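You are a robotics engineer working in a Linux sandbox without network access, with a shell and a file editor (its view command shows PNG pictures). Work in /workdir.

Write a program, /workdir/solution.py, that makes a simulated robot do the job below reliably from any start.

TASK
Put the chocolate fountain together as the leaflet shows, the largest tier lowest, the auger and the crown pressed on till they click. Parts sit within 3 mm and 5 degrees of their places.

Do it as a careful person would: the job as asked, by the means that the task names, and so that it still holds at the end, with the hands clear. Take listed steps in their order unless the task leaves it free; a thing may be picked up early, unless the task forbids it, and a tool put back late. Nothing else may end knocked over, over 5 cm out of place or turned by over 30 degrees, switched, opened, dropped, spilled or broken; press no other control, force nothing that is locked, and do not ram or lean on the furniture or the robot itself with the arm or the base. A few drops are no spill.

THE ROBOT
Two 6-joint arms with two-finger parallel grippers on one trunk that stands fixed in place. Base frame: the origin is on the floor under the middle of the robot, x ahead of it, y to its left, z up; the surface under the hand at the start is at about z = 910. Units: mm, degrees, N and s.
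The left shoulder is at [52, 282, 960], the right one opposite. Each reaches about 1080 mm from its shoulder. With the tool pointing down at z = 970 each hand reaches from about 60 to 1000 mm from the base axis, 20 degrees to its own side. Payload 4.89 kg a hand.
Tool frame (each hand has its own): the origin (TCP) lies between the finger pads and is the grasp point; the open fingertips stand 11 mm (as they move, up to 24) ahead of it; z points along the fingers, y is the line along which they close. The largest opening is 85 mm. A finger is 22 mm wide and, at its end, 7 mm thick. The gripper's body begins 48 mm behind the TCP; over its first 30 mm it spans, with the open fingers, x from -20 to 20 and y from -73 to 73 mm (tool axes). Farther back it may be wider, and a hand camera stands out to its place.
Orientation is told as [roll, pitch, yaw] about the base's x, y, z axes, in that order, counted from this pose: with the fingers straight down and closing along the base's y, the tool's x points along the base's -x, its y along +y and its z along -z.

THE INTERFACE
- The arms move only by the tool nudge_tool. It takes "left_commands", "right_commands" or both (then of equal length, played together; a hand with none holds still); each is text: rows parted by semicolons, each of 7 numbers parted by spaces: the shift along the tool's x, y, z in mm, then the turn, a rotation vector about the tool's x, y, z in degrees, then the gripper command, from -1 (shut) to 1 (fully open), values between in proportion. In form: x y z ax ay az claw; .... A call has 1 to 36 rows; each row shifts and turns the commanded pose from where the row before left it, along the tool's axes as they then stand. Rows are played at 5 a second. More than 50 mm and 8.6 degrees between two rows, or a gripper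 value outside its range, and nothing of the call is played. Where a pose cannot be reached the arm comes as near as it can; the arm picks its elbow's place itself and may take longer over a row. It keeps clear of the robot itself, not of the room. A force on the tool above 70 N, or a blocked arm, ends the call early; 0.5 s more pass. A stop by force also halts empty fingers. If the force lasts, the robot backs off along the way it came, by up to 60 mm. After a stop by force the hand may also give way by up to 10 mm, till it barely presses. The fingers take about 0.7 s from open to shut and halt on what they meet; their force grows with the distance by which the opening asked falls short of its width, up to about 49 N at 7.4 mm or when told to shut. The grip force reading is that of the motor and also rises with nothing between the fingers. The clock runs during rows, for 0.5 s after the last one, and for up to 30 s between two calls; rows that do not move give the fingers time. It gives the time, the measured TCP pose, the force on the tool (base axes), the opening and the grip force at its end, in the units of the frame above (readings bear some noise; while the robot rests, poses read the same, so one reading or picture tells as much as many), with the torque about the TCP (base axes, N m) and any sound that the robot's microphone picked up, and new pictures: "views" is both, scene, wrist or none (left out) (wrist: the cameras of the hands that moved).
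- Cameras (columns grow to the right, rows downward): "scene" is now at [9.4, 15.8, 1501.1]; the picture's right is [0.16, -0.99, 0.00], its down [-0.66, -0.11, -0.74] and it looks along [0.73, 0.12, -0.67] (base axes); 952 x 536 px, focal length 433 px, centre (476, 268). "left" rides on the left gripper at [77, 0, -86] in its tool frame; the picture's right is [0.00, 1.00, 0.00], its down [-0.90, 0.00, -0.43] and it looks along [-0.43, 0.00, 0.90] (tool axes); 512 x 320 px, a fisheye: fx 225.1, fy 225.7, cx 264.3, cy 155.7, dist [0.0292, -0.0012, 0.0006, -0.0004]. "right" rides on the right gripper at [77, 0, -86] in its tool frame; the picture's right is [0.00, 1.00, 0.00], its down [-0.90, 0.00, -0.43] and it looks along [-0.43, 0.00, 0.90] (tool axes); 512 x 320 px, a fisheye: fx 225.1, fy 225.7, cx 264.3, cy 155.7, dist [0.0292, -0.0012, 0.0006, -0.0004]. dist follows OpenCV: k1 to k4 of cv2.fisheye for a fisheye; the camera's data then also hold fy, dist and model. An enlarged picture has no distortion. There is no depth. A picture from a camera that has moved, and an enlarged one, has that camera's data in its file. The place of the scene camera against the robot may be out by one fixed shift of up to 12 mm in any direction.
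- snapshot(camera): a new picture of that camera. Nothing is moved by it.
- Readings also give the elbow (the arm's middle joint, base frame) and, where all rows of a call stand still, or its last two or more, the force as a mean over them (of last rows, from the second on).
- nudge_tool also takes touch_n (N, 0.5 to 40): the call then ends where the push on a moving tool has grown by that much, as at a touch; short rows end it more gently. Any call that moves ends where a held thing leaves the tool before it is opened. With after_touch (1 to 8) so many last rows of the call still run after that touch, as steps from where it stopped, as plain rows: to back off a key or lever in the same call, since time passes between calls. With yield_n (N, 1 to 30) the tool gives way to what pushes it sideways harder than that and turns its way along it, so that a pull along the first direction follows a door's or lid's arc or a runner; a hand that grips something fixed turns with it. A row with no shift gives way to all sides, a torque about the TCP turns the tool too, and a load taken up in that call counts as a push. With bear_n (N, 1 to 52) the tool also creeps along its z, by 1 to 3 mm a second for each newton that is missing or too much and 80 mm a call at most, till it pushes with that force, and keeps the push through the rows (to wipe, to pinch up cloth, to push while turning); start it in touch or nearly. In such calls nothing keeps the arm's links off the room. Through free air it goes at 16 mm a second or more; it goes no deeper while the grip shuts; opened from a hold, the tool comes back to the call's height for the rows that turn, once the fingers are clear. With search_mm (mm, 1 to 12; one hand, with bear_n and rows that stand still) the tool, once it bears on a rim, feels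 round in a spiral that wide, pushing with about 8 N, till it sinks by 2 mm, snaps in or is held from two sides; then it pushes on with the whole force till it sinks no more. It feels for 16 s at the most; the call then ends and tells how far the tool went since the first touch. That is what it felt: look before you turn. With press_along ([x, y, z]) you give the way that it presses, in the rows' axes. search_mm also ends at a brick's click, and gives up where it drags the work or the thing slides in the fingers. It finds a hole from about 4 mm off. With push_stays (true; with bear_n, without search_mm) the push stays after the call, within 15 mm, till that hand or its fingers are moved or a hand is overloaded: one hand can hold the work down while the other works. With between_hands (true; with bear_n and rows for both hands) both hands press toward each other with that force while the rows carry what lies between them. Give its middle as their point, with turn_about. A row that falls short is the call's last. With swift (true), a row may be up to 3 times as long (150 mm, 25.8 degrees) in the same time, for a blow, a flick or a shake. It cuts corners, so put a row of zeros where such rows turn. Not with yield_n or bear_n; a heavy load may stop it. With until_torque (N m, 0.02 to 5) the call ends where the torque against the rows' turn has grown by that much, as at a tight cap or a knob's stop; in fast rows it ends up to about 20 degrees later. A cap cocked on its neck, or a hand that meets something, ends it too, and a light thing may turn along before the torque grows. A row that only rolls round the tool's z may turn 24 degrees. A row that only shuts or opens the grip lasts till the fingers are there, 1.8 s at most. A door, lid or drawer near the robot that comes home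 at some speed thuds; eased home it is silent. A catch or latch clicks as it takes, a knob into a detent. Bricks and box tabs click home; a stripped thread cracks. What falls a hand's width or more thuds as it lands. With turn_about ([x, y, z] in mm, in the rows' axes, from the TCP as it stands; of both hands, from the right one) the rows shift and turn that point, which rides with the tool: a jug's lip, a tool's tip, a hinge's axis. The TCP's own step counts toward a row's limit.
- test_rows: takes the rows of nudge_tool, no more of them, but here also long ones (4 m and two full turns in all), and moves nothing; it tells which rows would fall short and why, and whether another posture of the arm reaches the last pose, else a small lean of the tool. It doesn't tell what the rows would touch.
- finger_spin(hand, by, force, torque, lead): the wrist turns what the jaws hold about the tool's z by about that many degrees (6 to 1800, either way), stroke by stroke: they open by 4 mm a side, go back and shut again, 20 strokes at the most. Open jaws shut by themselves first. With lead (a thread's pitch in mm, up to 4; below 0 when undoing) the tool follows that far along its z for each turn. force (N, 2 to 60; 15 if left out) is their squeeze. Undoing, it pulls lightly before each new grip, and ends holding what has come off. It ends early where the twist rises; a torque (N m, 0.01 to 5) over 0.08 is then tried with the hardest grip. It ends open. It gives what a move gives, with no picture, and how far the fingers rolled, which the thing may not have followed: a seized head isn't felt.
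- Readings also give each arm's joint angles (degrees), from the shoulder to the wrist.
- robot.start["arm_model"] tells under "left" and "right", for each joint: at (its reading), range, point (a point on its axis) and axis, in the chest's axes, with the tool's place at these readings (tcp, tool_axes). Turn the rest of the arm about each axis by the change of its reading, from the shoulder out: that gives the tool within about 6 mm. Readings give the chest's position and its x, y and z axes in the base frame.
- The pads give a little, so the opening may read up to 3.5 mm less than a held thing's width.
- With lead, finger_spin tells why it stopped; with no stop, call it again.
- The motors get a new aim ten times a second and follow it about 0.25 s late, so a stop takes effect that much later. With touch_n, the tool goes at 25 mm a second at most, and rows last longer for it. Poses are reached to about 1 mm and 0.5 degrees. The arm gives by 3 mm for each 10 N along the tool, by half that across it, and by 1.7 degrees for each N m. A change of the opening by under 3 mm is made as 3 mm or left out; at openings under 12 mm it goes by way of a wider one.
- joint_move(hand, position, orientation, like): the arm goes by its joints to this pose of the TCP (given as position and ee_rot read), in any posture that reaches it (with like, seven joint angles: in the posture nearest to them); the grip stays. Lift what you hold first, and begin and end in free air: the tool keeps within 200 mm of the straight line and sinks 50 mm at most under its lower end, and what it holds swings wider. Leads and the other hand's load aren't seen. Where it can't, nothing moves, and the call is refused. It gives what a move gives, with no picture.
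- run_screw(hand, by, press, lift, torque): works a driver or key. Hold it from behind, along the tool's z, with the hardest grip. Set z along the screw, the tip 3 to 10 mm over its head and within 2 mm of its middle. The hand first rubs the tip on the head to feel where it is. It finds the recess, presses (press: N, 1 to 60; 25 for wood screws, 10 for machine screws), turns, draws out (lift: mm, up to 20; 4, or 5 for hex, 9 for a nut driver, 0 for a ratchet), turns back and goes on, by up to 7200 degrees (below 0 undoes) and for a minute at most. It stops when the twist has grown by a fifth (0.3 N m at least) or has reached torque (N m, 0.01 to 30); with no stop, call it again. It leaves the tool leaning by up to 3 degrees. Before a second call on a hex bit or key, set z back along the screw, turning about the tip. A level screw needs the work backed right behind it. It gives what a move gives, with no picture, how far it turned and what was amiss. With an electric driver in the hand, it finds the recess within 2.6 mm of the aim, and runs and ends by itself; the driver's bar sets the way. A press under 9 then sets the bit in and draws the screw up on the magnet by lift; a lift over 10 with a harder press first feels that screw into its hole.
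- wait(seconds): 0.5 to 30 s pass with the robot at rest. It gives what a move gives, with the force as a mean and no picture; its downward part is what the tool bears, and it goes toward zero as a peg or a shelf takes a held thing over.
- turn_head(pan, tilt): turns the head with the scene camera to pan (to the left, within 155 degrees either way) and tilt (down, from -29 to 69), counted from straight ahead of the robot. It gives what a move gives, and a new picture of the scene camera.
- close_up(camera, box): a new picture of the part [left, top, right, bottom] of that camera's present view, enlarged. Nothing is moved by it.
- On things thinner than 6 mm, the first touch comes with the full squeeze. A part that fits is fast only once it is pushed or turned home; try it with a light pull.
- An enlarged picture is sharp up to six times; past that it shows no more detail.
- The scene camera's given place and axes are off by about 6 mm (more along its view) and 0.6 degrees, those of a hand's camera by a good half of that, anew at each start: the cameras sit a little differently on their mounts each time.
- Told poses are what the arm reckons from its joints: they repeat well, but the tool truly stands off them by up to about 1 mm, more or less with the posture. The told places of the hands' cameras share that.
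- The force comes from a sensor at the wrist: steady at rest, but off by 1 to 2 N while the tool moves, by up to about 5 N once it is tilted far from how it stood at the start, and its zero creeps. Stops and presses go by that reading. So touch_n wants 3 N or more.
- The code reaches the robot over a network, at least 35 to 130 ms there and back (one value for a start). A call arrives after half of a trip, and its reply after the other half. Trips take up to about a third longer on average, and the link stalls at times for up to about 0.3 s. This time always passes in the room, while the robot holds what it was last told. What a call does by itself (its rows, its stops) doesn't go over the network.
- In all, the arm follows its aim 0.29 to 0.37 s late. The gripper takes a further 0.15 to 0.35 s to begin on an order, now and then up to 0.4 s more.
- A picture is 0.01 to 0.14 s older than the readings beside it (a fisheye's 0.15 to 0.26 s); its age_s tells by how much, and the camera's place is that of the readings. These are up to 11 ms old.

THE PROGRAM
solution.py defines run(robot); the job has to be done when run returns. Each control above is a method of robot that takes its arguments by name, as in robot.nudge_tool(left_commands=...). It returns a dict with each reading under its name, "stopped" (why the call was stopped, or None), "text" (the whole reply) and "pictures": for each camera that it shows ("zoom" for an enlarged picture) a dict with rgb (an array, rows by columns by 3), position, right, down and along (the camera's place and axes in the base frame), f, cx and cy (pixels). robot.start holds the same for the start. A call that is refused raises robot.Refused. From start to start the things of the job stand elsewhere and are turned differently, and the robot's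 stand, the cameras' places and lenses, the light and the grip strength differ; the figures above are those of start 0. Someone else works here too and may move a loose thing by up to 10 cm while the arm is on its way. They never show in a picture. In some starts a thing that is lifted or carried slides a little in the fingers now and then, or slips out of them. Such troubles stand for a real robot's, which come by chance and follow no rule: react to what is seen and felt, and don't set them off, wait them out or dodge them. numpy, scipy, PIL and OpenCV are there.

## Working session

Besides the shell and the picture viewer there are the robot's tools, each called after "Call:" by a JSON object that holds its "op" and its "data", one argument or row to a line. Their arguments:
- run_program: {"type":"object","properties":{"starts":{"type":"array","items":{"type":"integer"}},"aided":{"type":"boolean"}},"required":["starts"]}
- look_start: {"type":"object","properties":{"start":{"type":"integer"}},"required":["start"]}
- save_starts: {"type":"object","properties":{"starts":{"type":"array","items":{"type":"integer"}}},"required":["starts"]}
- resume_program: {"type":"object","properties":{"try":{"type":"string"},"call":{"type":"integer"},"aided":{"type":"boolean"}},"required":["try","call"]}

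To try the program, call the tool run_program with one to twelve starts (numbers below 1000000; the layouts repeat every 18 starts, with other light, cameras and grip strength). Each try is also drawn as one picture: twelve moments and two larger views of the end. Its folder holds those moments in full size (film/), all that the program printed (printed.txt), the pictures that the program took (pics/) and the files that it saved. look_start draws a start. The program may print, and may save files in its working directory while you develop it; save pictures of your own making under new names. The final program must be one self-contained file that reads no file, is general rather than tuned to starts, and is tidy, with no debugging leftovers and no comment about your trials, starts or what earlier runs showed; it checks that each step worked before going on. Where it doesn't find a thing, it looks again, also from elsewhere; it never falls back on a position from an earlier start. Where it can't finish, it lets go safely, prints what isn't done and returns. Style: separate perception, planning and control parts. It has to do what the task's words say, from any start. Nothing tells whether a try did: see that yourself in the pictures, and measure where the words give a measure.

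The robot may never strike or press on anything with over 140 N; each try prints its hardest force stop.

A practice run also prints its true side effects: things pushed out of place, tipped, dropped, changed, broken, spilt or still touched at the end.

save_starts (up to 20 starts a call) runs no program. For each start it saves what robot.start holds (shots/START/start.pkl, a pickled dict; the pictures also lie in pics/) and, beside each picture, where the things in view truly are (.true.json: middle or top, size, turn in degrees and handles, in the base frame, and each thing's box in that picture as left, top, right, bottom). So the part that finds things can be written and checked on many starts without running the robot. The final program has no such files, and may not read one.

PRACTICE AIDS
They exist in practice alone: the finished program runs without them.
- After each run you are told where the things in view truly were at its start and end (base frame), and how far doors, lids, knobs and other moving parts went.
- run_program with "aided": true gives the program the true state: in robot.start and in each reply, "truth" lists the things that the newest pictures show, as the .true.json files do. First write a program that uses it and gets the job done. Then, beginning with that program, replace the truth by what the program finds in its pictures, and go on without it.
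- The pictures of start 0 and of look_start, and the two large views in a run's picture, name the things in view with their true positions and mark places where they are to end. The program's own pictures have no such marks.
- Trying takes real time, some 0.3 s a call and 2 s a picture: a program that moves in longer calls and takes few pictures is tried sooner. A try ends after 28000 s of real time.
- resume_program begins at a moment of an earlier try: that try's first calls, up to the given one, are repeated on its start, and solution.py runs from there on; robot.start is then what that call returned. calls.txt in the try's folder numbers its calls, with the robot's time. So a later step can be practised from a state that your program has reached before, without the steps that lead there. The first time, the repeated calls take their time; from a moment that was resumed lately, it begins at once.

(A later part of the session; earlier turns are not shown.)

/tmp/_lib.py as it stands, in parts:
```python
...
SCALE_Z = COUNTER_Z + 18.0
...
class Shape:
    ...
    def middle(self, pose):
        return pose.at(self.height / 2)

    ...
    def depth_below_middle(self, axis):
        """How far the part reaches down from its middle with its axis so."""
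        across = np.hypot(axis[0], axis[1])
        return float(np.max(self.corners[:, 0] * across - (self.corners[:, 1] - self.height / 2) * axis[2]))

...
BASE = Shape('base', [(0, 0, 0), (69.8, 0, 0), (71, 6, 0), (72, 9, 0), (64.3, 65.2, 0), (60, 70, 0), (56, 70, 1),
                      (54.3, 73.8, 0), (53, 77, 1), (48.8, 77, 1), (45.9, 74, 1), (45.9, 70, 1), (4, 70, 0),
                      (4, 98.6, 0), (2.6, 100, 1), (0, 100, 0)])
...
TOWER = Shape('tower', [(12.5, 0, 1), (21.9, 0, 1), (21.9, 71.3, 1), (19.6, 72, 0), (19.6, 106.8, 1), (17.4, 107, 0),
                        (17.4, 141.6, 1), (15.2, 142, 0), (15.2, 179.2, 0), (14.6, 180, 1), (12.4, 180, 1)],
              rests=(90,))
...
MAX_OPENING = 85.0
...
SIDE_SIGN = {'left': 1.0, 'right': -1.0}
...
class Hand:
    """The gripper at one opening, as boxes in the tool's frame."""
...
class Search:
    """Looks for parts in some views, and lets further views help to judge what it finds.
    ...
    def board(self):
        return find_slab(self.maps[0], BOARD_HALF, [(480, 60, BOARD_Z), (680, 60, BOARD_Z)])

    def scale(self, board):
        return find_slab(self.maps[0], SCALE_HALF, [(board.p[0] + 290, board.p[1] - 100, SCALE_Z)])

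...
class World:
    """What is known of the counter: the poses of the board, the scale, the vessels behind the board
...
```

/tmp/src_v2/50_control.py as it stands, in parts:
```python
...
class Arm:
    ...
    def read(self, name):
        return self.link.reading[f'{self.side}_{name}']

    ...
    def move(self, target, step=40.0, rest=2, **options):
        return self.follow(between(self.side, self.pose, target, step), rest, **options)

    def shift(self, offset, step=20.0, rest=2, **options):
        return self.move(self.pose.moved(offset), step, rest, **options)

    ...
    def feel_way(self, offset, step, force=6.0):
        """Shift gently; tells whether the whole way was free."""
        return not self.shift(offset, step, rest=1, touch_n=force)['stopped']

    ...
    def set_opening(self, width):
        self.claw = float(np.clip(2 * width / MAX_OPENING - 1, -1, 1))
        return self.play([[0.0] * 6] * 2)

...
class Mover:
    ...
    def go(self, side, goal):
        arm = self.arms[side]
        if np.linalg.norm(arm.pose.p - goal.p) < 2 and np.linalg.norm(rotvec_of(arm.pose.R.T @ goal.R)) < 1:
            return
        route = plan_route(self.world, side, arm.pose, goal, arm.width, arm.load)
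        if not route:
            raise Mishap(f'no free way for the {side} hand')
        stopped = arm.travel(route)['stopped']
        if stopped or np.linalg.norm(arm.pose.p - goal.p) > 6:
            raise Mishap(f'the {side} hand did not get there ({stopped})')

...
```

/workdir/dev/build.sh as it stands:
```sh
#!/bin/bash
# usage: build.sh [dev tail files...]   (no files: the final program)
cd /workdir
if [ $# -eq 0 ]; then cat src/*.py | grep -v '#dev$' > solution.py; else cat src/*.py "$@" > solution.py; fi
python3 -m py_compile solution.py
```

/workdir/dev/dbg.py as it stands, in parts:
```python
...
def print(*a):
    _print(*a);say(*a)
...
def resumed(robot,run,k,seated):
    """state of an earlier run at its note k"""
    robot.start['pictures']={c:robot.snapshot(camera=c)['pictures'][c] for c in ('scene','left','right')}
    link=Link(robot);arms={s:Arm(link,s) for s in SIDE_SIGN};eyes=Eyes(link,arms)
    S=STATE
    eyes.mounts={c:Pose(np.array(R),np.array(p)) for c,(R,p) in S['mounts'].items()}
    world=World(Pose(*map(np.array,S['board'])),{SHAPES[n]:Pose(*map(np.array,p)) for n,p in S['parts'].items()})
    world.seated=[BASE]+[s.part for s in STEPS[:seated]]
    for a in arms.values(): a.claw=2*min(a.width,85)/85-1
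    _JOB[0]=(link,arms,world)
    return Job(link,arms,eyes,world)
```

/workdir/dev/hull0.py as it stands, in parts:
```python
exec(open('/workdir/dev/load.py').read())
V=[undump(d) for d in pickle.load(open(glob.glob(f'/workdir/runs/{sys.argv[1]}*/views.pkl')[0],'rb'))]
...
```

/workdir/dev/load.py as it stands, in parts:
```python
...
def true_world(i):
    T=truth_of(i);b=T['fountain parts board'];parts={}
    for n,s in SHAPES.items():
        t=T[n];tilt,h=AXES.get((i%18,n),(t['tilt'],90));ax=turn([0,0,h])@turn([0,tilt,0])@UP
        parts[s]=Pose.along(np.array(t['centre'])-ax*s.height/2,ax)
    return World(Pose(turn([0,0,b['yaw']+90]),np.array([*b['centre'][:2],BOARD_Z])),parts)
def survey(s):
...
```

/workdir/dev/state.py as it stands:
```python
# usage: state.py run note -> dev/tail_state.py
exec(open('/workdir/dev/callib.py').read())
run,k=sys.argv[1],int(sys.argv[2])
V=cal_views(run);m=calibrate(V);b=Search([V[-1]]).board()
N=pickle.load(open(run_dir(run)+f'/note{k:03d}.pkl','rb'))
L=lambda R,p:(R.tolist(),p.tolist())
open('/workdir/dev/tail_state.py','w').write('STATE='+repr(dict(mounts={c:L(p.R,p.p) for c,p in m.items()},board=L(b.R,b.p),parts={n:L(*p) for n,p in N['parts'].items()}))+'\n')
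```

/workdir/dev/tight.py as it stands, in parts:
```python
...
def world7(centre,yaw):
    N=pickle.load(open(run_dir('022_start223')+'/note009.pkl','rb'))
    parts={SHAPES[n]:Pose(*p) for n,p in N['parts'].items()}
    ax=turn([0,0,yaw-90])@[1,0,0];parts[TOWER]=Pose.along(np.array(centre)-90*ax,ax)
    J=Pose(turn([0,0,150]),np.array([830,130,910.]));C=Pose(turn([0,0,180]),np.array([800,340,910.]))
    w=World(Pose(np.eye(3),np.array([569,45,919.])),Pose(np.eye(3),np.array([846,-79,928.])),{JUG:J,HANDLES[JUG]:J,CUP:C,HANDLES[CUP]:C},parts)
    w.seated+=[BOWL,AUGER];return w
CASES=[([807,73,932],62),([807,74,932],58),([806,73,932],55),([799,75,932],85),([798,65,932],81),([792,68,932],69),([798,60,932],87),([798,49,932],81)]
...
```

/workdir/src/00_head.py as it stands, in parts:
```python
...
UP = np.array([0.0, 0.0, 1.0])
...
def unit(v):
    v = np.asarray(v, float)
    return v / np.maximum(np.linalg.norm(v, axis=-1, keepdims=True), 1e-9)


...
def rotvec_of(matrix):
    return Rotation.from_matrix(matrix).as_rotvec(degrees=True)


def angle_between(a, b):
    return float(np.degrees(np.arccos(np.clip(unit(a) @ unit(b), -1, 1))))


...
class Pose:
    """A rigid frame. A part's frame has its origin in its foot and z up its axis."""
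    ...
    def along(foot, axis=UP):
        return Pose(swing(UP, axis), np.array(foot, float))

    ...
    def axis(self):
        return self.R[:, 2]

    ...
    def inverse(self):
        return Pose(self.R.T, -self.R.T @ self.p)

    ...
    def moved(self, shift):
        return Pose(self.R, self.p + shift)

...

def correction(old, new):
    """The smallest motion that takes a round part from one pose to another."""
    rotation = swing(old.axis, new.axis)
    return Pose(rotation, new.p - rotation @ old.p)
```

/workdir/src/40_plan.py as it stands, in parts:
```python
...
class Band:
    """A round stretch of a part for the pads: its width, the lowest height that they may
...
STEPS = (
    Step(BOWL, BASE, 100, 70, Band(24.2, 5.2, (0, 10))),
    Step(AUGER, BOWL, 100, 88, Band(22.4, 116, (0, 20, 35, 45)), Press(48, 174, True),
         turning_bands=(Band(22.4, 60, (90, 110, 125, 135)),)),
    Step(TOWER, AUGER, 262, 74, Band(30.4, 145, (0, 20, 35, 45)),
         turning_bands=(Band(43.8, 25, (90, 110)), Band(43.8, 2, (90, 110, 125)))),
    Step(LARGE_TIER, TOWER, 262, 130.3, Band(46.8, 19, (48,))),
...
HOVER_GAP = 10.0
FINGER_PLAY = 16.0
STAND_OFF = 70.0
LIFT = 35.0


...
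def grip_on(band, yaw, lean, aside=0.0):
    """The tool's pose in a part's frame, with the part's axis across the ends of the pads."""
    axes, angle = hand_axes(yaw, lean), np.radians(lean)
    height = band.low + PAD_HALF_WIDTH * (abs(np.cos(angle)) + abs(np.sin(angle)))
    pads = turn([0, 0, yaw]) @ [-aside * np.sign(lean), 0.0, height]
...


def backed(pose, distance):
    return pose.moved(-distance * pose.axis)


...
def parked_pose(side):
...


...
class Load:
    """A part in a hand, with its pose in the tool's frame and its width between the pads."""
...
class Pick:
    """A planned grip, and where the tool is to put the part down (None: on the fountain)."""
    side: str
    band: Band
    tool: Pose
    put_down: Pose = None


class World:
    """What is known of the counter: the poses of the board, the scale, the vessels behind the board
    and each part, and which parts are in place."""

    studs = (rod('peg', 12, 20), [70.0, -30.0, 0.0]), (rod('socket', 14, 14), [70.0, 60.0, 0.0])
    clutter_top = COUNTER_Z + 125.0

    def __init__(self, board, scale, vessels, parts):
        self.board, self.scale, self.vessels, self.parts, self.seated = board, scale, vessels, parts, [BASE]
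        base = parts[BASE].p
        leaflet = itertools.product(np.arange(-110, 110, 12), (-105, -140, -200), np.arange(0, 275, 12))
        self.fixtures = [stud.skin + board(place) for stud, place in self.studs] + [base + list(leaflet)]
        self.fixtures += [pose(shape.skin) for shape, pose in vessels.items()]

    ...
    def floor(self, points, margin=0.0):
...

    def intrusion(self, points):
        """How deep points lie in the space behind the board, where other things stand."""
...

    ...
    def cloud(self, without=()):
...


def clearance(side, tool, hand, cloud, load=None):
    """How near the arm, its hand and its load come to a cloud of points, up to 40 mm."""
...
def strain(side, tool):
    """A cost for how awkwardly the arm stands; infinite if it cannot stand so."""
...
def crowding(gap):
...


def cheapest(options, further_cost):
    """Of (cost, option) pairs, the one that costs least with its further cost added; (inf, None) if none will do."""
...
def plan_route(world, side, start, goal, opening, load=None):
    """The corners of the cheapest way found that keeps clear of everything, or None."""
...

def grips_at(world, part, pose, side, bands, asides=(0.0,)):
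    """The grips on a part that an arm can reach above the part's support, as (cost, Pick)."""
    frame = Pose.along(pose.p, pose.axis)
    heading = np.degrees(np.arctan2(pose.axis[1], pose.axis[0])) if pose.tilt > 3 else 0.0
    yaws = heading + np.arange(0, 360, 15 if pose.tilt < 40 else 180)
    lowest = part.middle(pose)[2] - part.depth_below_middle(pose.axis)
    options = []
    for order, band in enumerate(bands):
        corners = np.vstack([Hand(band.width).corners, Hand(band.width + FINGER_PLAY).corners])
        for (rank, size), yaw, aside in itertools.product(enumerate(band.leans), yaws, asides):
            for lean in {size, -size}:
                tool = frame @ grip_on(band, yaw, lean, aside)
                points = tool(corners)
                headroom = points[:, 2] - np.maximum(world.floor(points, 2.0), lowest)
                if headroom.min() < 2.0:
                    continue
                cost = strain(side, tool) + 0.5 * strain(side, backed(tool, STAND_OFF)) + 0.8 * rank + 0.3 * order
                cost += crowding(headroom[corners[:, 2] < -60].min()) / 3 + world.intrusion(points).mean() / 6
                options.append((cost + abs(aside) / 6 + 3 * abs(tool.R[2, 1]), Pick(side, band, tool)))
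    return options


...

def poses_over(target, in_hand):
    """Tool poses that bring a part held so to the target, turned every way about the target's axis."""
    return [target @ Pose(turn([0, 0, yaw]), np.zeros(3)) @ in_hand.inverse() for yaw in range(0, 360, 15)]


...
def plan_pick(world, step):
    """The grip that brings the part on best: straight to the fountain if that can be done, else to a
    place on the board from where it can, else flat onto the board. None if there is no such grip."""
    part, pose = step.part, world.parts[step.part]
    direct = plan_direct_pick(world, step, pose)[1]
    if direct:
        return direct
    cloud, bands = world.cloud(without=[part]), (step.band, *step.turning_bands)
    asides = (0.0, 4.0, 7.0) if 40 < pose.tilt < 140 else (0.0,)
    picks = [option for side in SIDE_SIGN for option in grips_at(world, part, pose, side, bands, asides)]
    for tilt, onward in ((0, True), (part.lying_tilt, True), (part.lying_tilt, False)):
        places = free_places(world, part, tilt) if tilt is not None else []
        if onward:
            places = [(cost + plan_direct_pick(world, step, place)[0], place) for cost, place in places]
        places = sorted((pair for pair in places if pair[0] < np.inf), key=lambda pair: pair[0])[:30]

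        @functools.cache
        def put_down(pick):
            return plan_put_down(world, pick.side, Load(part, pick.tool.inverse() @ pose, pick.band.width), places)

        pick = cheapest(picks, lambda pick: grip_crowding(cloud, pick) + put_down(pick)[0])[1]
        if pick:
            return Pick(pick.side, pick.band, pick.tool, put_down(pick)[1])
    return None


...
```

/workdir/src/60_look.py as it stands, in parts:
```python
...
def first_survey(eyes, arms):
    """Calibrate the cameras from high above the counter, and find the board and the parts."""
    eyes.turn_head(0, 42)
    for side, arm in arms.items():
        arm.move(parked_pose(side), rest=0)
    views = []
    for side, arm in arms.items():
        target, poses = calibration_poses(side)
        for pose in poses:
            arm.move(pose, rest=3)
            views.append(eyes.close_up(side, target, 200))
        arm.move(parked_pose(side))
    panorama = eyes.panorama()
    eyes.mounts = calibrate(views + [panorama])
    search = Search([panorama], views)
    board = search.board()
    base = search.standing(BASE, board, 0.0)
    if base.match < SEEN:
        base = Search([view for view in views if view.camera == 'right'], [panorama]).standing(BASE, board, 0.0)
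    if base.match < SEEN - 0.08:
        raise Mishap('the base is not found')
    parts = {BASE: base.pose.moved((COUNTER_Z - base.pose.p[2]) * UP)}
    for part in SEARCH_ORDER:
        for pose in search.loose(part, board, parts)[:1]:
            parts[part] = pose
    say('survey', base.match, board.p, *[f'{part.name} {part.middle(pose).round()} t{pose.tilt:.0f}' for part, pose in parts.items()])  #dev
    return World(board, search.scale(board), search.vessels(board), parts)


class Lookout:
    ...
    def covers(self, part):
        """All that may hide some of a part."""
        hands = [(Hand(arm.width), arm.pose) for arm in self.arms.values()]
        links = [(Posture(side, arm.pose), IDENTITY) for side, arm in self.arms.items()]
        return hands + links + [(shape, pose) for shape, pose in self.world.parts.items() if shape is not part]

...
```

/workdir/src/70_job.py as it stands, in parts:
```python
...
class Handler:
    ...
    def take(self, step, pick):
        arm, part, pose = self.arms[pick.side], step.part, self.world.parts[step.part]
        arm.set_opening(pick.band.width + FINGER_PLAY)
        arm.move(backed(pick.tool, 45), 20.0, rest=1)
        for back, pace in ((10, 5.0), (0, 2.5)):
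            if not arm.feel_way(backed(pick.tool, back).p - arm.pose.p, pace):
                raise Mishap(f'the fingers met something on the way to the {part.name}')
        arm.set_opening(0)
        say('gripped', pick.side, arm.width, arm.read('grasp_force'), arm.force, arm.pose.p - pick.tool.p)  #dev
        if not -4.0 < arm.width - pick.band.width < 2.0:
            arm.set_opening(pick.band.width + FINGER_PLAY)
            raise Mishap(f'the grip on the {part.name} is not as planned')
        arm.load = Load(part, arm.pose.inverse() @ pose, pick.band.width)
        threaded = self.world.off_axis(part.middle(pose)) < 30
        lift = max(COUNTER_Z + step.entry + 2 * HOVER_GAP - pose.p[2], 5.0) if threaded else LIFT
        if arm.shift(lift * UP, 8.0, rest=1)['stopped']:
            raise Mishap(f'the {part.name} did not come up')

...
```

```bash
cd /workdir; cat src/20_camera.py src/30_fit.py
```

```text
# =============================================================================
# Perception: pictures and calibration
# =============================================================================

class View:
    """A picture with its camera. `mount` corrects the told place of the camera."""

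    def __init__(self, camera, picture, mount=IDENTITY):
        self.camera = camera
        self.rgb = np.asarray(picture['rgb'])
        axes = np.column_stack([picture[k] for k in ('right', 'down', 'along')])
        self.told = Pose(Rotation.from_matrix(axes).as_matrix(), np.array(picture['position'], float))
        self.pose = self.told @ mount
        self.f = np.array([picture['f'], picture.get('fy', picture['f'])], float)
        self.centre = np.array([picture['cx'], picture['cy']], float) - 0.5
        self.dist = picture.get('dist')
        self.size = np.array(self.rgb.shape[1::-1])
        self.cache = {}

    def project(self, points):
        """Pixels of points; those behind the camera land far outside the picture."""
        local = (np.asarray(points, float) - self.pose.p) @ self.pose.R
        if self.dist is None:
            plane = local[..., :2] / np.maximum(local[..., 2:], 1e-3)
        else:
            radius = np.maximum(np.linalg.norm(local[..., :2], axis=-1, keepdims=True), 1e-9)
            theta = np.arctan2(radius, local[..., 2:])
            bent = theta * (1 + sum(k * theta ** (2 * i + 2) for i, k in enumerate(self.dist)))
            plane = local[..., :2] * bent / radius
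        return plane * self.f + self.centre

    def shows(self, pixels, margin=0.0):
        return np.all((pixels >= margin) & (pixels <= self.size - 1 - margin), axis=-1)

    def scale_at(self, point):
        """Pixels for each mm at a point."""
        return self.f[0] / max((point - self.pose.p) @ self.pose.axis, 1.0)

    def plane_texture(self, grid):
        """The fine texture at a grid of points, and where that lies in the picture."""
        pixels = self.project(grid).astype(np.float32)
        grey = cv2.cvtColor(self.rgb, cv2.COLOR_RGB2GRAY).astype(np.float32)
        scale = self.scale_at(grid[grid.shape[0] // 2, grid.shape[1] // 2])
        grey = cv2.GaussianBlur(grey, (0, 0), max(0.5 * scale, 0.4))
        flat = cv2.remap(grey, pixels[..., 0], pixels[..., 1], cv2.INTER_LINEAR)
        texture = cv2.GaussianBlur(flat, (0, 0), 0.8) - cv2.GaussianBlur(flat, (0, 0), 4.0)
        return texture, self.shows(pixels, 8)


def counter_grid(height):
    """Points 1 mm apart on the counter's plane in front of the robot."""
    x, y = np.meshgrid(np.arange(330.0, 1000.0), np.arange(-620.0, 620.0), indexing='ij')
    return np.dstack([x, y, np.full_like(x, height)])


def match_textures(first, second, reach, half=16):
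    """Grid places of patches of one counter texture, and of the same patches in another."""
    (texture_a, valid_a), (texture_b, valid_b) = first, second
    wide = half + reach
    matches = []
    for i in range(wide, texture_a.shape[0] - wide, 24):
        for j in range(wide, texture_a.shape[1] - wide, 24):
            near = np.s_[i - half:i + half + 1, j - half:j + half + 1]
            if not (valid_a[near].all() and valid_b[near].all()) or np.median(np.abs(texture_a[near])) < 2:
                continue
            window = texture_b[i - wide:i + wide + 1, j - wide:j + wide + 1]
            likeness = cv2.matchTemplate(window, texture_a[near], cv2.TM_CCOEFF_NORMED)
            a, b = np.unravel_index(likeness.argmax(), likeness.shape)
            if likeness[a, b] < 0.6 or not (0 < a < 2 * reach and 0 < b < 2 * reach):
                continue
            lines = likeness[a - 1:a + 2, b], likeness[a, b - 1:b + 2]
            bends = [2 * s[1] - s[0] - s[2] for s in lines]
            if min(bends) > 0.04:
                fine = [(s[2] - s[0]) / (2 * bend) for s, bend in zip(lines, bends)]
                matches.append([i, j, i + a - reach + fine[0], j + b - reach + fine[1]])
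    return np.array(matches).reshape(-1, 2, 2)


def calibrate(views):
    """Mount corrections, by camera, under which all views agree on the counter's speckle."""
    cameras = sorted({view.camera for view in views})
    spread = {name: [12.0] * 3 + [0.8] * 3 if name == 'scene' else [3.0] * 3 + [0.4] * 3 for name in cameras}
    prior = np.concatenate([spread[name] for name in cameras] + [[0.5]])

    def mounts(x):
        return {name: Pose(turn(x[6 * k + 3:6 * k + 6]), x[6 * k:6 * k + 3]) for k, name in enumerate(cameras)}

    def gaps(x, pairs):
        mount, height = mounts(x), COUNTER_Z + x[-1]
        result = []
        for pair in pairs:
            hits = []
            for view, rays in pair:
                pose = view.told @ mount[view.camera]
                rays = rays @ pose.R.T
                hits.append(pose.p[:2] + rays[:, :2] * (height - pose.p[2]) / rays[:, 2:])
            result.append(hits[0] - hits[1])
        return result

    def cost(x, pairs, weights):
        return np.concatenate([(g * w[:, None]).ravel() for g, w in zip(gaps(x, pairs), weights)] + [x / prior])

    x = np.zeros(len(prior))
    for reach, tolerances in ((40, (20, 8, 3, 1.5)), (4, (1.0, 0.6))):
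        grid = counter_grid(COUNTER_Z + x[-1])
        for view in views:
            view.pose = view.told @ mounts(x)[view.camera]
        textures = [view.plane_texture(grid) for view in views]
        pairs = []
        for a, b in itertools.combinations(range(len(views)), 2):
            matches = match_textures(textures[a], textures[b], reach)
            if len(matches) >= 6:
                points = grid[0, 0] + np.dstack([matches, np.zeros((len(matches), 2))])
                pairs.append([(views[k], (points[:, n] - views[k].pose.p) @ views[k].pose.R)
                              for n, k in enumerate((a, b))])
        if not pairs:
            break
        for tolerance in tolerances:
            weights = [8 / np.sqrt(len(g) + 20) / (1 + (g ** 2).sum(1) / tolerance ** 2) for g in gaps(x, pairs)]
            x = least_squares(cost, x, args=(pairs, weights), x_scale=prior, max_nfev=5).x
    for view in views:
        view.pose = view.told @ mounts(x)[view.camera]
    return mounts(x)


def join_tiles(tiles):
    """One picture from enlarged pictures that share their camera's place and axes."""
    f = tiles[0]['f']
    lows = np.array([[-t['cx'], -t['cy']] for t in tiles]) * [[f / t['f']] for t in tiles]
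    origin = lows.min(0)
    size = tuple(int(v) for v in lows.max(0) - origin + tiles[0]['rgb'].shape[1::-1])
    whole = np.zeros((size[1], size[0], 3), np.uint8)
    for tile, low in zip(tiles, lows):
        placing = np.column_stack([np.eye(2) * f / tile['f'], low - origin])
        cv2.warpAffine(np.asarray(tile['rgb']), placing, size, whole, cv2.INTER_CUBIC, cv2.BORDER_TRANSPARENT)
    return dict(tiles[0], rgb=whole, cx=-origin[0], cy=-origin[1])


# =============================================================================
# Perception: fitting a part's outline to the edges in pictures
# =============================================================================

SEEN = 0.25  # the least match of a part that is really there


@dataclass(frozen=True)
class Doubt:
    """How far off a guessed pose may be."""
    sideways: float
    height: float
    tilt: float

    def spread(self, shape):
        return np.array([self.sideways, self.sideways, self.height, self.tilt, self.tilt, 12.0 if shape.spins else 1e-3])


@dataclass(frozen=True)
class Fit:
    """A fitted pose. `match` is the share of the outline that lies on clear edges."""
    pose: Pose
    match: float
    by_view: tuple = ()  #dev


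def shades(view):
    """The picture, smoothed and with its dark tones spread."""
    if 'shades' not in view.cache:
        view.cache['shades'] = cv2.GaussianBlur(np.sqrt(view.rgb.astype(np.float32) + 8), (0, 0), 0.6)
    return view.cache['shades']


def edges_across(view, pixels, tangents, reach, scale):
    """For each pixel, the offsets (in pixels) and clearness (0 to 1) of the best edges across its tangent."""
    window = int(max(6, 2.0 * scale))
    offsets = np.arange(-int(reach) - window, int(reach) + window + 1, dtype=np.float32)
    normals = tangents[:, ::-1] * [-1, 1]
    lines = (pixels[:, None] + offsets[:, None] * normals[:, None]).astype(np.float32)
    colour = 0
    for along in np.linspace(-1, 1, 5) * max(2.5, 0.8 * scale):
        at = lines + (along * tangents[:, None]).astype(np.float32)
        colour = colour + cv2.remap(shades(view), at, None, cv2.INTER_LINEAR, borderMode=cv2.BORDER_REPLICATE) / 5
    slope = np.linalg.norm(colour[:, 2:] - colour[:, :-2], axis=-1)
    usual = cv2.blur(slope, (2 * window + 1, 1)) + 0.12
    left, mid, right = (slope[:, window - 1 + k:slope.shape[1] - window + k + 1][:, :-1] for k in (-1, 0, 1))
    usual = usual[:, window - 1:window - 1 + mid.shape[1]]
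    clear = np.where((mid > left) & (mid >= right), np.clip((mid / usual - 1.1) / 1.4, 0, 1), 0)
    place = offsets[window:window + mid.shape[1]] + (right - left) / (2 * np.maximum(2 * mid - left - right, 1e-6))
    best = np.argsort(-clear - 1e-3 * mid * (clear > 0), axis=1)[:, :4]
    return np.take_along_axis(place, best, 1), np.take_along_axis(clear, best, 1)


def even_weights(pixels, spacing):
    """Weights under which each stretch of an outline's picture counts once, however it is foreshortened."""
    x, y = (pixels / spacing).astype(np.float32).T
    return 1 / (np.maximum(1 - ((x - x[:, None]) ** 2 + (y - y[:, None]) ** 2) / 2, 0).sum(1) / 2)


def measure(shape, pose, view, reach, covers):
    """How the outline's points move with the pose, and where edges lie across them (in mm)."""
    eye, middle = view.pose.p, shape.middle(pose)
    if not view.shows(view.project(middle), -shape.bulk_radius * view.scale_at(middle)):
        return None
    spacing = max(1.2, shape.radius / 25, shape.height / 70)
    points, tangents = shape.outline(pose, eye, spacing)
    keep = view.shows(view.project(points), 3)
    for cover, place in covers:
        if cover.may_hide(place, middle, shape.bulk_radius, eye):
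            keep &= ~cover.hides(place.inverse()(points), place.inverse()(eye))
    if keep.sum() < 25:
        return None
    points, tangents = points[keep], tangents[keep]
    pixels = view.project(points)
    ahead = unit(view.project(points + 0.05 * tangents) - pixels)
    across = unit(np.cross(points - eye, tangents))
    gain = ((view.project(points + 0.05 * across) - pixels) * ahead[:, ::-1] * [-1, 1]).sum(1) / 0.05
    scale = view.scale_at(middle)
    offsets, clear = edges_across(view, pixels, ahead, max(reach * scale, 4), scale)
    motion = np.hstack([across, np.radians(np.cross(points - middle, across) @ pose.R)])
    blur = np.full(len(points), max(0.22, 0.7 / scale, shape.radius / 250))
    return motion, offsets / gain[:, None], clear, blur, even_weights(pixels, spacing * scale)


def agreement(shifts, offsets, clear, blur):
    """How well each shifted outline point meets each of its edges."""
    return clear * np.exp(-0.5 * ((shifts[..., None] - offsets) / blur[:, None]) ** 2)


def best_change(motion, offsets, clear, blur, weights, spread, home, tries):
    """The small change of pose that brings most of the outline onto edges, held loosely to `home`."""
    changes = np.random.default_rng(0).normal(size=(tries, 6)) * spread * 0.8
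    changes[0] = 0
    widths = (1.0, 0.7, 0.5, 0.35, 0, 0, 0) if tries > 1 else (0.35, 0, 0, 0)
    stiffness = 6.0 / spread ** 2
    clear = clear * (weights / weights.mean())[:, None]

    def merit(width):
        on_edges = agreement(changes @ motion.T, offsets, clear, np.maximum(blur, width)).max(-1).sum(1)
        return on_edges - 0.5 * (stiffness * (changes - home) ** 2).sum(1) * 0.3

    changes = changes[np.argsort(-merit(1.0))[:16]]
    for width in widths:
        soft = np.maximum(blur, width)
        weight = agreement(changes @ motion.T, offsets, clear, soft)
        nearest = weight.argmax(-1)[..., None]
        target = np.take_along_axis(np.broadcast_to(offsets, weight.shape), nearest, -1)[..., 0]
        weight = np.take_along_axis(weight, nearest, -1)[..., 0] / soft ** 2
        normal = np.einsum('ni,sn,nj->sij', motion, weight, motion, optimize=True) + np.diag(stiffness)
        changes = np.linalg.solve(normal, ((weight * target) @ motion + stiffness * home)[..., None])[..., 0]
    return changes[merit(0).argmax()]


def fit_part(shape, guess, views, doubt, covers=()):
    """Fit a part's pose near a guess. `covers` are (solid, pose) that may hide some of it."""
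    spread = doubt.spread(shape)
    reach = float(np.clip(2 * max(doubt.sideways, doubt.height / 2, np.radians(doubt.tilt) * shape.height / 2), 2, 10))
    pose, total = guess, np.zeros(6)
    for narrowing, tries in ((1.0, 300), (0.4, 60), (0.2, 1), (0.2, 0)):
        measured = [measure(shape, pose, view, max(reach * narrowing, 2.0), covers) for view in views]
        if not any(measured):
            return Fit(guess, 0.0)
        columns = [np.concatenate(column) for column in zip(*filter(None, measured))]
        if not tries:
            break
        change = best_change(*columns, spread, -total, tries)
        total += change
        middle = shape.middle(pose)
        pose = pose.turned(turn(pose.R @ change[3:]), middle).moved(change[:3])
    motion, offsets, clear, blur, weights = columns
    match = agreement(np.zeros(len(motion)), offsets, clear, blur).max(-1) @ weights / (weights.sum() + 20)
    return Fit(pose, float(match), tuple(agreement(np.zeros(len(m[0])), *m[1:4]).max(-1) @ m[4] / (m[4].sum() + 20) if m else 0 for m in measured))  #dev
    return Fit(pose, float(match))


def best_of(fits):
    return max(fits, key=lambda fit: fit.match, default=Fit(IDENTITY, 0.0))


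def spun(shape, pose):
    """The pose turned every way about its own axis, for a part on which that shows."""
    return [pose @ Pose(turn([0, 0, spin]), np.zeros(3)) for spin in (range(0, 360, 30) if shape.spins else [0])]


def fit_resting(shape, guesses, views, covers):
    """Fit a part that lies on the counter or the board; what nearly stands upright is set upright."""
    fit = best_of(fit_part(shape, guess, views, Doubt(3.0, 1.5, 5.0), covers) for guess in guesses)
    fit = best_of([fit, fit_part(shape, fit.pose, views, Doubt(1.5, 1.5, 3.0), covers)])
    if fit.pose.tilt < 1.5:
        upright = fit.pose.turned(swing(fit.pose.axis, UP), shape.middle(fit.pose))
        fit = fit_part(shape, upright, views, Doubt(1.0, 1.0, 0.3), covers)
    return fit


def fit_in_view(shape, guess, view, tilt, covers):
    """Fit a part in one view whose camera may stand some mm off."""
    level = swing(UP, unit(shape.middle(guess) - view.pose.p))
    shifts = [level @ [x, y, 0] for x in (0, -4, 4) for y in (0, -4, 4)]
    fits = [fit_part(shape, guess.moved(shift), [view], Doubt(1.6, 1.6, tilt), covers) for shift in shifts]
    return max(fits, key=lambda fit: fit.match - 0.006 * np.linalg.norm(fit.pose.p - guess.p))


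def triangulate(shape, rough, views, tilt, covers):
    """Refine a fit to where the lines of sight cross, each view being fitted alone.

    Returns the fit, and (view, pose) for each view that shows the part.
    """
    own = [(view, fit_in_view(shape, rough.pose, view, tilt, covers)) for view in views]
    say('   own', *[f'{view.camera} {fit.pose.p - rough.pose.p} {fit.match:.2f}' for view, fit in own])  #dev
    own = [(view, fit) for view, fit in own if fit.match > SEEN]
    poses = [rough.pose] + [fit.pose for _, fit in own]
    middles, axes = np.array([shape.middle(pose) for pose in poses]), np.array([pose.axis for pose in poses])
    sights = [unit(shape.middle(fit.pose) - view.pose.p) for view, fit in own]
    across = np.array([np.eye(3)] + [np.eye(3) - 0.97 * np.outer(sight, sight) for sight in sights])
    trust = np.array([0.03] + [fit.match for _, fit in own]) ** 2
    misses = np.zeros(len(poses))
    for _ in range(4):
        weights = across * (trust / (1 + (misses / 2.5) ** 2))[:, None, None]
        middle, axis = (np.linalg.solve(weights.sum(0), np.einsum('nij,nj->i', weights, v)) for v in (middles, axes))
        misses = np.linalg.norm(np.einsum('nij,nj->ni', across, middles - middle), axis=1)
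    pose = correction(rough.pose, Pose.along(middle - unit(axis) * shape.height / 2, unit(axis))) @ rough.pose
    agreeing = sorted((fit.match for (_, fit), miss in zip(own, misses[1:]) if miss < 4), reverse=True)
    return Fit(pose, max([rough.match, *agreeing[1:]])), [(view, fit.pose) for view, fit in own]


def fit_near(shape, guesses, views, doubt, covers):
    """The best fit of a part near some guesses, in views from different sides."""
    rough = best_of(fit_part(shape, guess, views, doubt, covers) for guess in guesses)
    return triangulate(shape, rough, views, 1.5, covers)[0]


def agree_on(shape, guess, views, covers):
    """Fit an upright part of known height. Returns the fit, and by camera the shift that makes it show the part there."""
    rough = fit_part(shape, guess, views, Doubt(2.5, 1.0, 0.01), covers)
    fit, own = triangulate(shape, rough, views, 0.01, covers)
    pose = guess.moved((fit.pose.p - guess.p) * [1, 1, 0])
    return Fit(pose, fit.match), {view.camera: pose.p - seen.p for view, seen in own}
```

```bash
cd /workdir; python3 - <<'E'
from PIL import Image
import glob
fs=sorted(glob.glob('runs/023_start223/pics/1*_zoom.png'))
print(fs)
ims=[Image.open(f) for f in fs]
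print([i.size for i in ims])
W=600
ims=[i.resize((W,int(i.size[1]*W/i.size[0]))) for i in ims[:6]]
H=max(i.size[1] for i in ims)
M=Image.new('RGB',(W*3,H*2))
for k,i in enumerate(ims): M.paste(i,(k%3*W,k//3*H))
M.save('pics/a.png')
E
```

```text
['runs/023_start223/pics/105_zoom.png', 'runs/023_start223/pics/108_zoom.png', 'runs/023_start223/pics/113_zoom.png', 'runs/023_start223/pics/116_zoom.png', 'runs/023_start223/pics/119_zoom.png']
[(512, 512), (512, 512), (512, 512), (512, 512), (952, 536)]
```

View /workdir/pics/a.png

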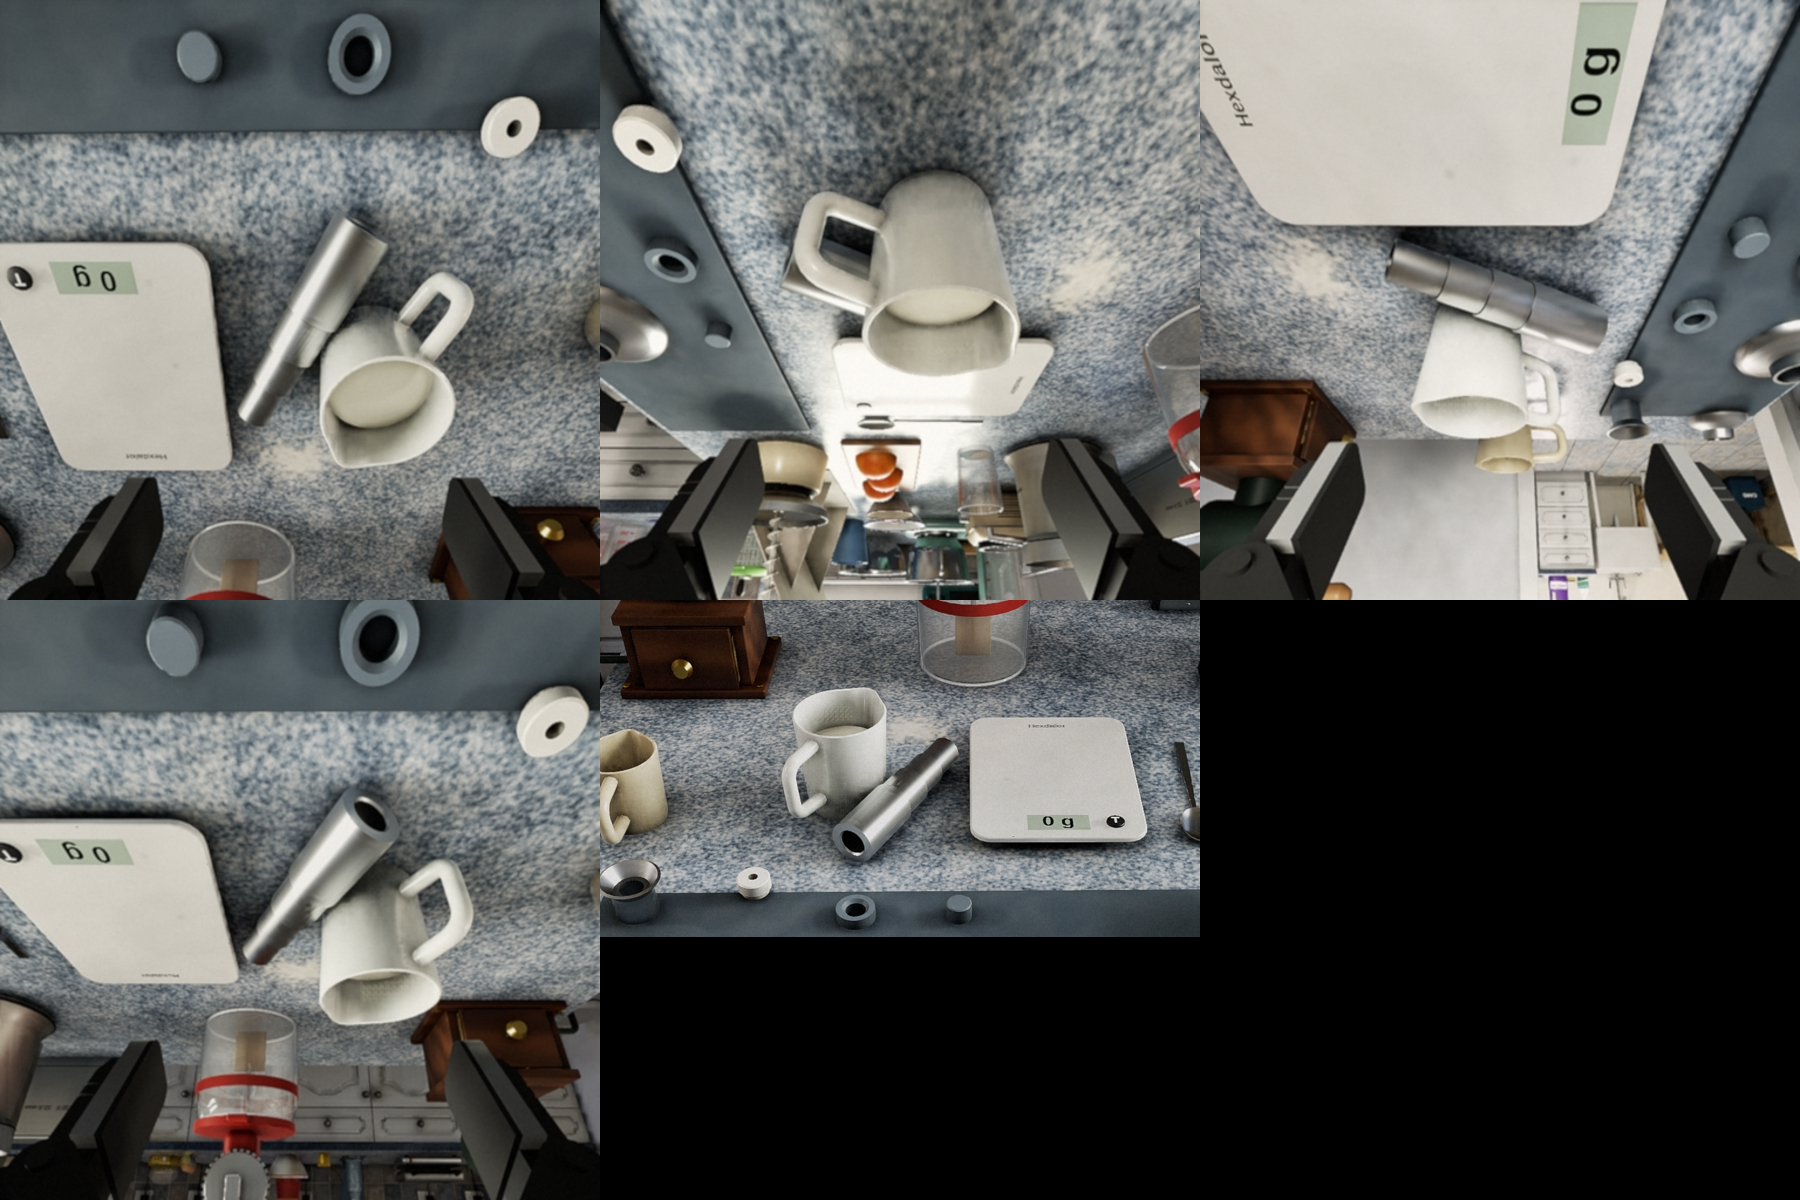

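```bash
cd /workdir; python3 - <<'E'
import re
f='src/40_plan.py';s=open(f).read()
def rep(a,b):
    global s
    assert s.count(a)==1,(s.count(a),a)
    s=s.replace(a,b)
rep('''FINGER_PLAY = 16.0
''','''FINGER_PLAY = 16.0
PLAIN_GRIP = [(0.0, 0.0, FINGER_PLAY)]
LYING_GRIPS = list(itertools.product((0.0, 4.0, 7.0), (0.0, -12.0, 12.0, -19.0, 19.0, -26.0, 26.0), (FINGER_PLAY, 9.0)))
''')
rep('''    """A planned grip, and where the tool is to put the part down (None: on the fountain)."""
    side: str
    band: Band
    tool: Pose
''','''    """A planned grip, the opening with which the hand comes, and where the tool is to put the
    part down (None: on the fountain)."""
    side: str
    band: Band
    tool: Pose
    opening: float
''')
old=s[s.index('def grips_at('):s.index('def poses_over(')]
new='''def grips_at(world, part, pose, side, bands, variants=PLAIN_GRIP):
    """The grips on a part that an arm can reach above the part's support, as (cost, Pick).

    Each variant says how far the pads stay short of the part's axis, how far the hand is rolled
    about that axis, and how much wider than the part it opens.
    """
    frame = Pose.along(pose.p, pose.axis)
    heading = np.degrees(np.arctan2(pose.axis[1], pose.axis[0])) if pose.tilt > 3 else 0.0
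    yaws = heading + np.arange(0, 360, 15 if pose.tilt < 40 else 180)
    lowest = part.middle(pose)[2] - part.depth_below_middle(pose.axis)
    options = []
    for (order, band), (aside, roll, play) in itertools.product(enumerate(bands), variants):
        corners = np.vstack([Hand(band.width).corners, Hand(band.width + play).corners])
        for (rank, size), yaw in itertools.product(enumerate(band.leans), yaws):
            for lean in {size, -size}:
                tool = frame @ grip_on(band, yaw + roll, lean, aside)
                points = tool(corners)
                headroom = points[:, 2] - np.maximum(world.floor(points, 2.0), lowest)
                if headroom.min() < 2.0:
                    continue
                cost = strain(side, tool) + 0.5 * strain(side, backed(tool, STAND_OFF)) + 0.8 * rank + 0.3 * order
                cost += crowding(headroom[corners[:, 2] < -60].min()) / 3 + world.intrusion(points).mean() / 6
                cost += aside / 6 + 3 * abs(tool.R[2, 1]) + abs(roll) / 20 + (FINGER_PLAY - play) / 4
                cost += 3 * sum(same_pose(tool, failed, 6, 5) for failed in world.failed_grips)
                options.append((cost, Pick(side, band, tool, band.width + play)))
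    return options


def grip_crowding(cloud, pick):
    hand = Hand(pick.opening)
    stations = (0, hand), (STAND_OFF / 2, hand), (STAND_OFF, hand), (STAND_OFF, Hand(MAX_OPENING))
    return crowding(min(clearance(pick.side, backed(pick.tool, back), hand, cloud) for back, hand in stations))


'''
rep(old,new)
rep('''    asides = (0.0, 4.0, 7.0) if 40 < pose.tilt < 140 else (0.0,)
    picks = [option for side in SIDE_SIGN for option in grips_at(world, part, pose, side, bands, asides)]
''','''    variants = LYING_GRIPS if 40 < pose.tilt < 140 else PLAIN_GRIP
    picks = [(cost + grip_crowding(cloud, pick), pick) for side in SIDE_SIGN
             for cost, pick in grips_at(world, part, pose, side, bands, variants) if cost < np.inf]
''')
rep('''        pick = cheapest(picks, lambda pick: grip_crowding(cloud, pick) + put_down(pick)[0])[1]
        if pick:
            return Pick(pick.side, pick.band, pick.tool, put_down(pick)[1])
''','''        pick = cheapest(picks, lambda pick: put_down(pick)[0])[1]
        if pick:
            return replace(pick, put_down=put_down(pick)[1])
''')
rep('''turning_bands=(Band(43.8, 25, (90, 110)), Band(43.8, 2, (90, 110, 125)))),''','''turning_bands=(Band(43.8, 25, (90, 110)), Band(43.8, 2, (90, 110, 125)), Band(30.4, 145, (90,)))),''')
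rep('''        base = parts[BASE].p
''','''        self.failed_grips = []
        base = parts[BASE].p
''')
rep('''    and each part, and which parts are in place."""''','''    and each part, which parts are in place, and at which tool poses a grip has failed."""''')
open(f,'w').write(s)

f='src/00_head.py';s=open(f).read()
rep('''def correction(old, new):''','''def same_pose(a, b, distance, angle):
    return np.linalg.norm(a.p - b.p) < distance and np.linalg.norm(rotvec_of(a.R.T @ b.R)) < angle


def correction(old, new):''')
open(f,'w').write(s)

f='src/50_control.py';s=open(f).read()
rep('''        if np.linalg.norm(arm.pose.p - goal.p) < 2 and np.linalg.norm(rotvec_of(arm.pose.R.T @ goal.R)) < 1:''','''        if same_pose(arm.pose, goal, 2, 1):''')
open(f,'w').write(s)

f='src/70_job.py';s=open(f).read()
rep('''        arm.set_opening(pick.band.width + FINGER_PLAY)
        arm.move(backed(pick.tool, 45), 20.0, rest=1)
        for back, pace in ((10, 5.0), (0, 2.5)):
            if not arm.feel_way(backed(pick.tool, back).p - arm.pose.p, pace):
''','''        arm.set_opening(pick.opening)
        arm.move(backed(pick.tool, 45), 20.0, rest=1)
        for back, pace in ((10, 5.0), (0, 2.5)):
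            if not arm.feel_way(backed(pick.tool, back).p - arm.pose.p, pace):
                self.world.failed_grips.append(pick.tool)
''')
rep('''            arm.set_opening(pick.band.width + FINGER_PLAY)
            raise''','''            arm.set_opening(pick.opening)
            raise''')
rep('''        if arm.shift(lift * UP, 8.0, rest=1)['stopped']:''','''        closing = arm.pose.R[:, 1]
        way = unit(UP - closing[2] * closing) if pose.tilt > 40 else UP
        if arm.shift(lift * way, 8.0, rest=1)['stopped']:''')
open(f,'w').write(s)
E
cat > dev/tight2.py <<'E'
exec(open('/workdir/dev/tight.py').read().split("if __name__")[0])
for c,y in CASES:
    w=world7(c,y);t=time.time();p=plan_pick(w,STEPS[2]);t=time.time()-t
    if not p: print(c,y,'none',t);continue
    pose=w.parts[TOWER];cloud=w.cloud(without=[TOWER])
    g=[clearance(p.side,backed(p.tool,b),Hand(o),cloud) for b,o in ((0,p.opening),(35,p.opening),(70,p.opening),(70,85))]
    loc=pose.inverse()@p.tool
    print(c,y,p.side,p.band.width,p.band.low,'open',p.opening,'lean %.0f roll %.0f'%(angle_between(p.tool.axis,-pose.axis),np.degrees(np.arcsin(p.tool.R[2,1]))),np.round(g,1),'put',None if p.put_down is None else (p.put_down@loc.inverse()).tilt,'t %.1f'%t)
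    t=time.time();r=plan_route(w,p.side,parked_pose(p.side),backed(p.tool,70),85);print('   in',r and [x.p.round() for x in r],round(time.time()-t,1))
    if p.put_down:
        cl=p.tool.R[:,1];up=p.tool.moved(35*unit(UP-cl[2]*cl))
        t=time.time();r=plan_route(w,p.side,up,p.put_down.moved(30*UP),p.band.width,Load(TOWER,p.tool.inverse()@pose,p.band.width));print('   out',up.p.round(),r and [x.p.round() for x in r],round(time.time()-t,1))
E
python3 dev/tight2.py
```

```text
[807, 73, 932] 62 right 43.8 2 open 59.8 lean 90 roll -26 [12.1 23.7 37.8 35.4] put 89.99999999999999 t 5.4
   in [array([ 721.,   75., 1011.])] 0.1
   out [728.  89. 979.] [array([ 640.,   27., 1108.]), array([ 580.,   27., 1058.]), array([ 595., -159.,  988.])] 1.1
[807, 74, 932] 58 right 43.8 2 open 59.8 lean 90 roll -26 [ 7.9 20.7 34.  32.1] put 89.99999999999999 t 5.2
   in [array([ 721.,   82., 1011.])] 0.1
   out [729.  95. 979.] [array([ 641.,   31., 1108.]), array([ 581.,   31., 1058.]), array([ 595., -160.,  988.])] 1.1
[806, 73, 932] 55 right 43.8 2 open 59.8 lean 90 roll -26 [ 5.6 19.1 32.6 30.6] put 89.99999999999999 t 4.6
   in [array([ 721.,   86., 1011.])] 0.1
   out [730.  98. 979.] [array([ 581.,   34., 1108.]), array([ 581.,   34., 1018.]), array([ 597., -157.,  988.])] 0.8
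[799, 75, 932] 85 right 43.8 2 open 59.8 lean 90 roll -0 [17.7 25.5 40.  39.9] put 89.99999999999999 t 8.1
   in [array([ 664.,  -29., 1068.]), array([ 722.,   82., 1013.])] 0.2
   out [722.  82. 978.] [array([ 570., -104., 1101.]), array([ 480., -159., 1011.]), array([ 595., -159.,  981.])] 1.1
[798, 65, 932] 81 right 43.8 2 open 59.8 lean 90 roll -0 [21.2 28.5 40.  40. ] put 89.99999999999999 t 7.2
   in [array([ 551., -251., 1179.]), array([ 722.,   77., 1013.])] 0.2
   out [722.  77. 978.] [array([ 571., -103., 1101.]), array([ 481., -158.,  981.]), array([ 651., -158., 1011.]), array([ 596., -158.,  981.])] 1.1
[792, 68, 932] 69 right 43.8 2 open 59.8 lean 90 roll -12 [17.  30.3 40.  40. ] put 89.99999999999999 t 6.3
   in [array([ 689.,   25., 1067.]), array([ 714.,   80., 1011.])] 0.2
   out [717.  87. 977.] [array([ 602.,   87., 1051.]), array([ 602.,   87., 1011.]), array([ 596., -158.,  981.])] 0.6
[798, 60, 932] 87 right 43.8 2 open 59.8 lean 90 roll 0 [32.9 39.6 40.  40. ] put 89.99999999999999 t 7.9
   in [array([ 721.,   64., 1013.])] 0.1
   out [721.  64. 978.] [array([ 570., -104., 1101.]), array([ 480., -159.,  981.]), array([ 595., -159., 1011.]), array([ 595., -159.,  981.])] 1.1
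[798, 49, 932] 81 right 43.8 2 open 59.8 lean 90 roll -0 [34.5 34.7 40.  40. ] put 89.99999999999999 t 7.7
   in [array([ 722.,   61., 1013.])] 0.1
   out [722.  61. 978.] [array([ 571., -103., 1101.]), array([ 481., -158.,  981.]), array([ 651., -158., 1011.]), array([ 596., -158.,  981.])] 1.2
```

```bash
cd /workdir; python3 - <<'E'
f='src/60_look.py';s=open(f).read()
def rep(a,b):
    global s
    assert s.count(a)==1,(s.count(a),a)
    s=s.replace(a,b)
rep('''        return hands + links + [(shape, pose) for shape, pose in self.world.parts.items() if shape is not part]''',
'''        things = {**self.world.parts, **self.world.vessels}
        return hands + links + [(shape, pose) for shape, pose in things.items() if shape is not part]''')
open(f,'w').write(s)
f='dev/dbg.py';s=open(f).read()
rep('''World(Pose(*map(np.array,S['board'])),{''','''World(Pose(*map(np.array,S['board'])),Pose(*map(np.array,S['scale'])),{},{''')
open(f,'w').write(s)
f='dev/state.py';s=open(f).read()
rep('''board=L(b.R,b.p),''','''board=L(b.R,b.p),scale=L(sc.R,sc.p),''')
rep('''.board()
''','''.board();sc=Search([V[-1]]).scale(b)
''')
open(f,'w').write(s)
f='dev/load.py';s=open(f).read()
rep('''BOARD_Z])),parts)''','''BOARD_Z])),Pose(np.eye(3),np.array([b['centre'][0]+280,b['centre'][1]-120,SCALE_Z])),{},parts)''')
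open(f,'w').write(s)
E
dev/build.sh dev/dbg.py
```

```text
(no output)
```

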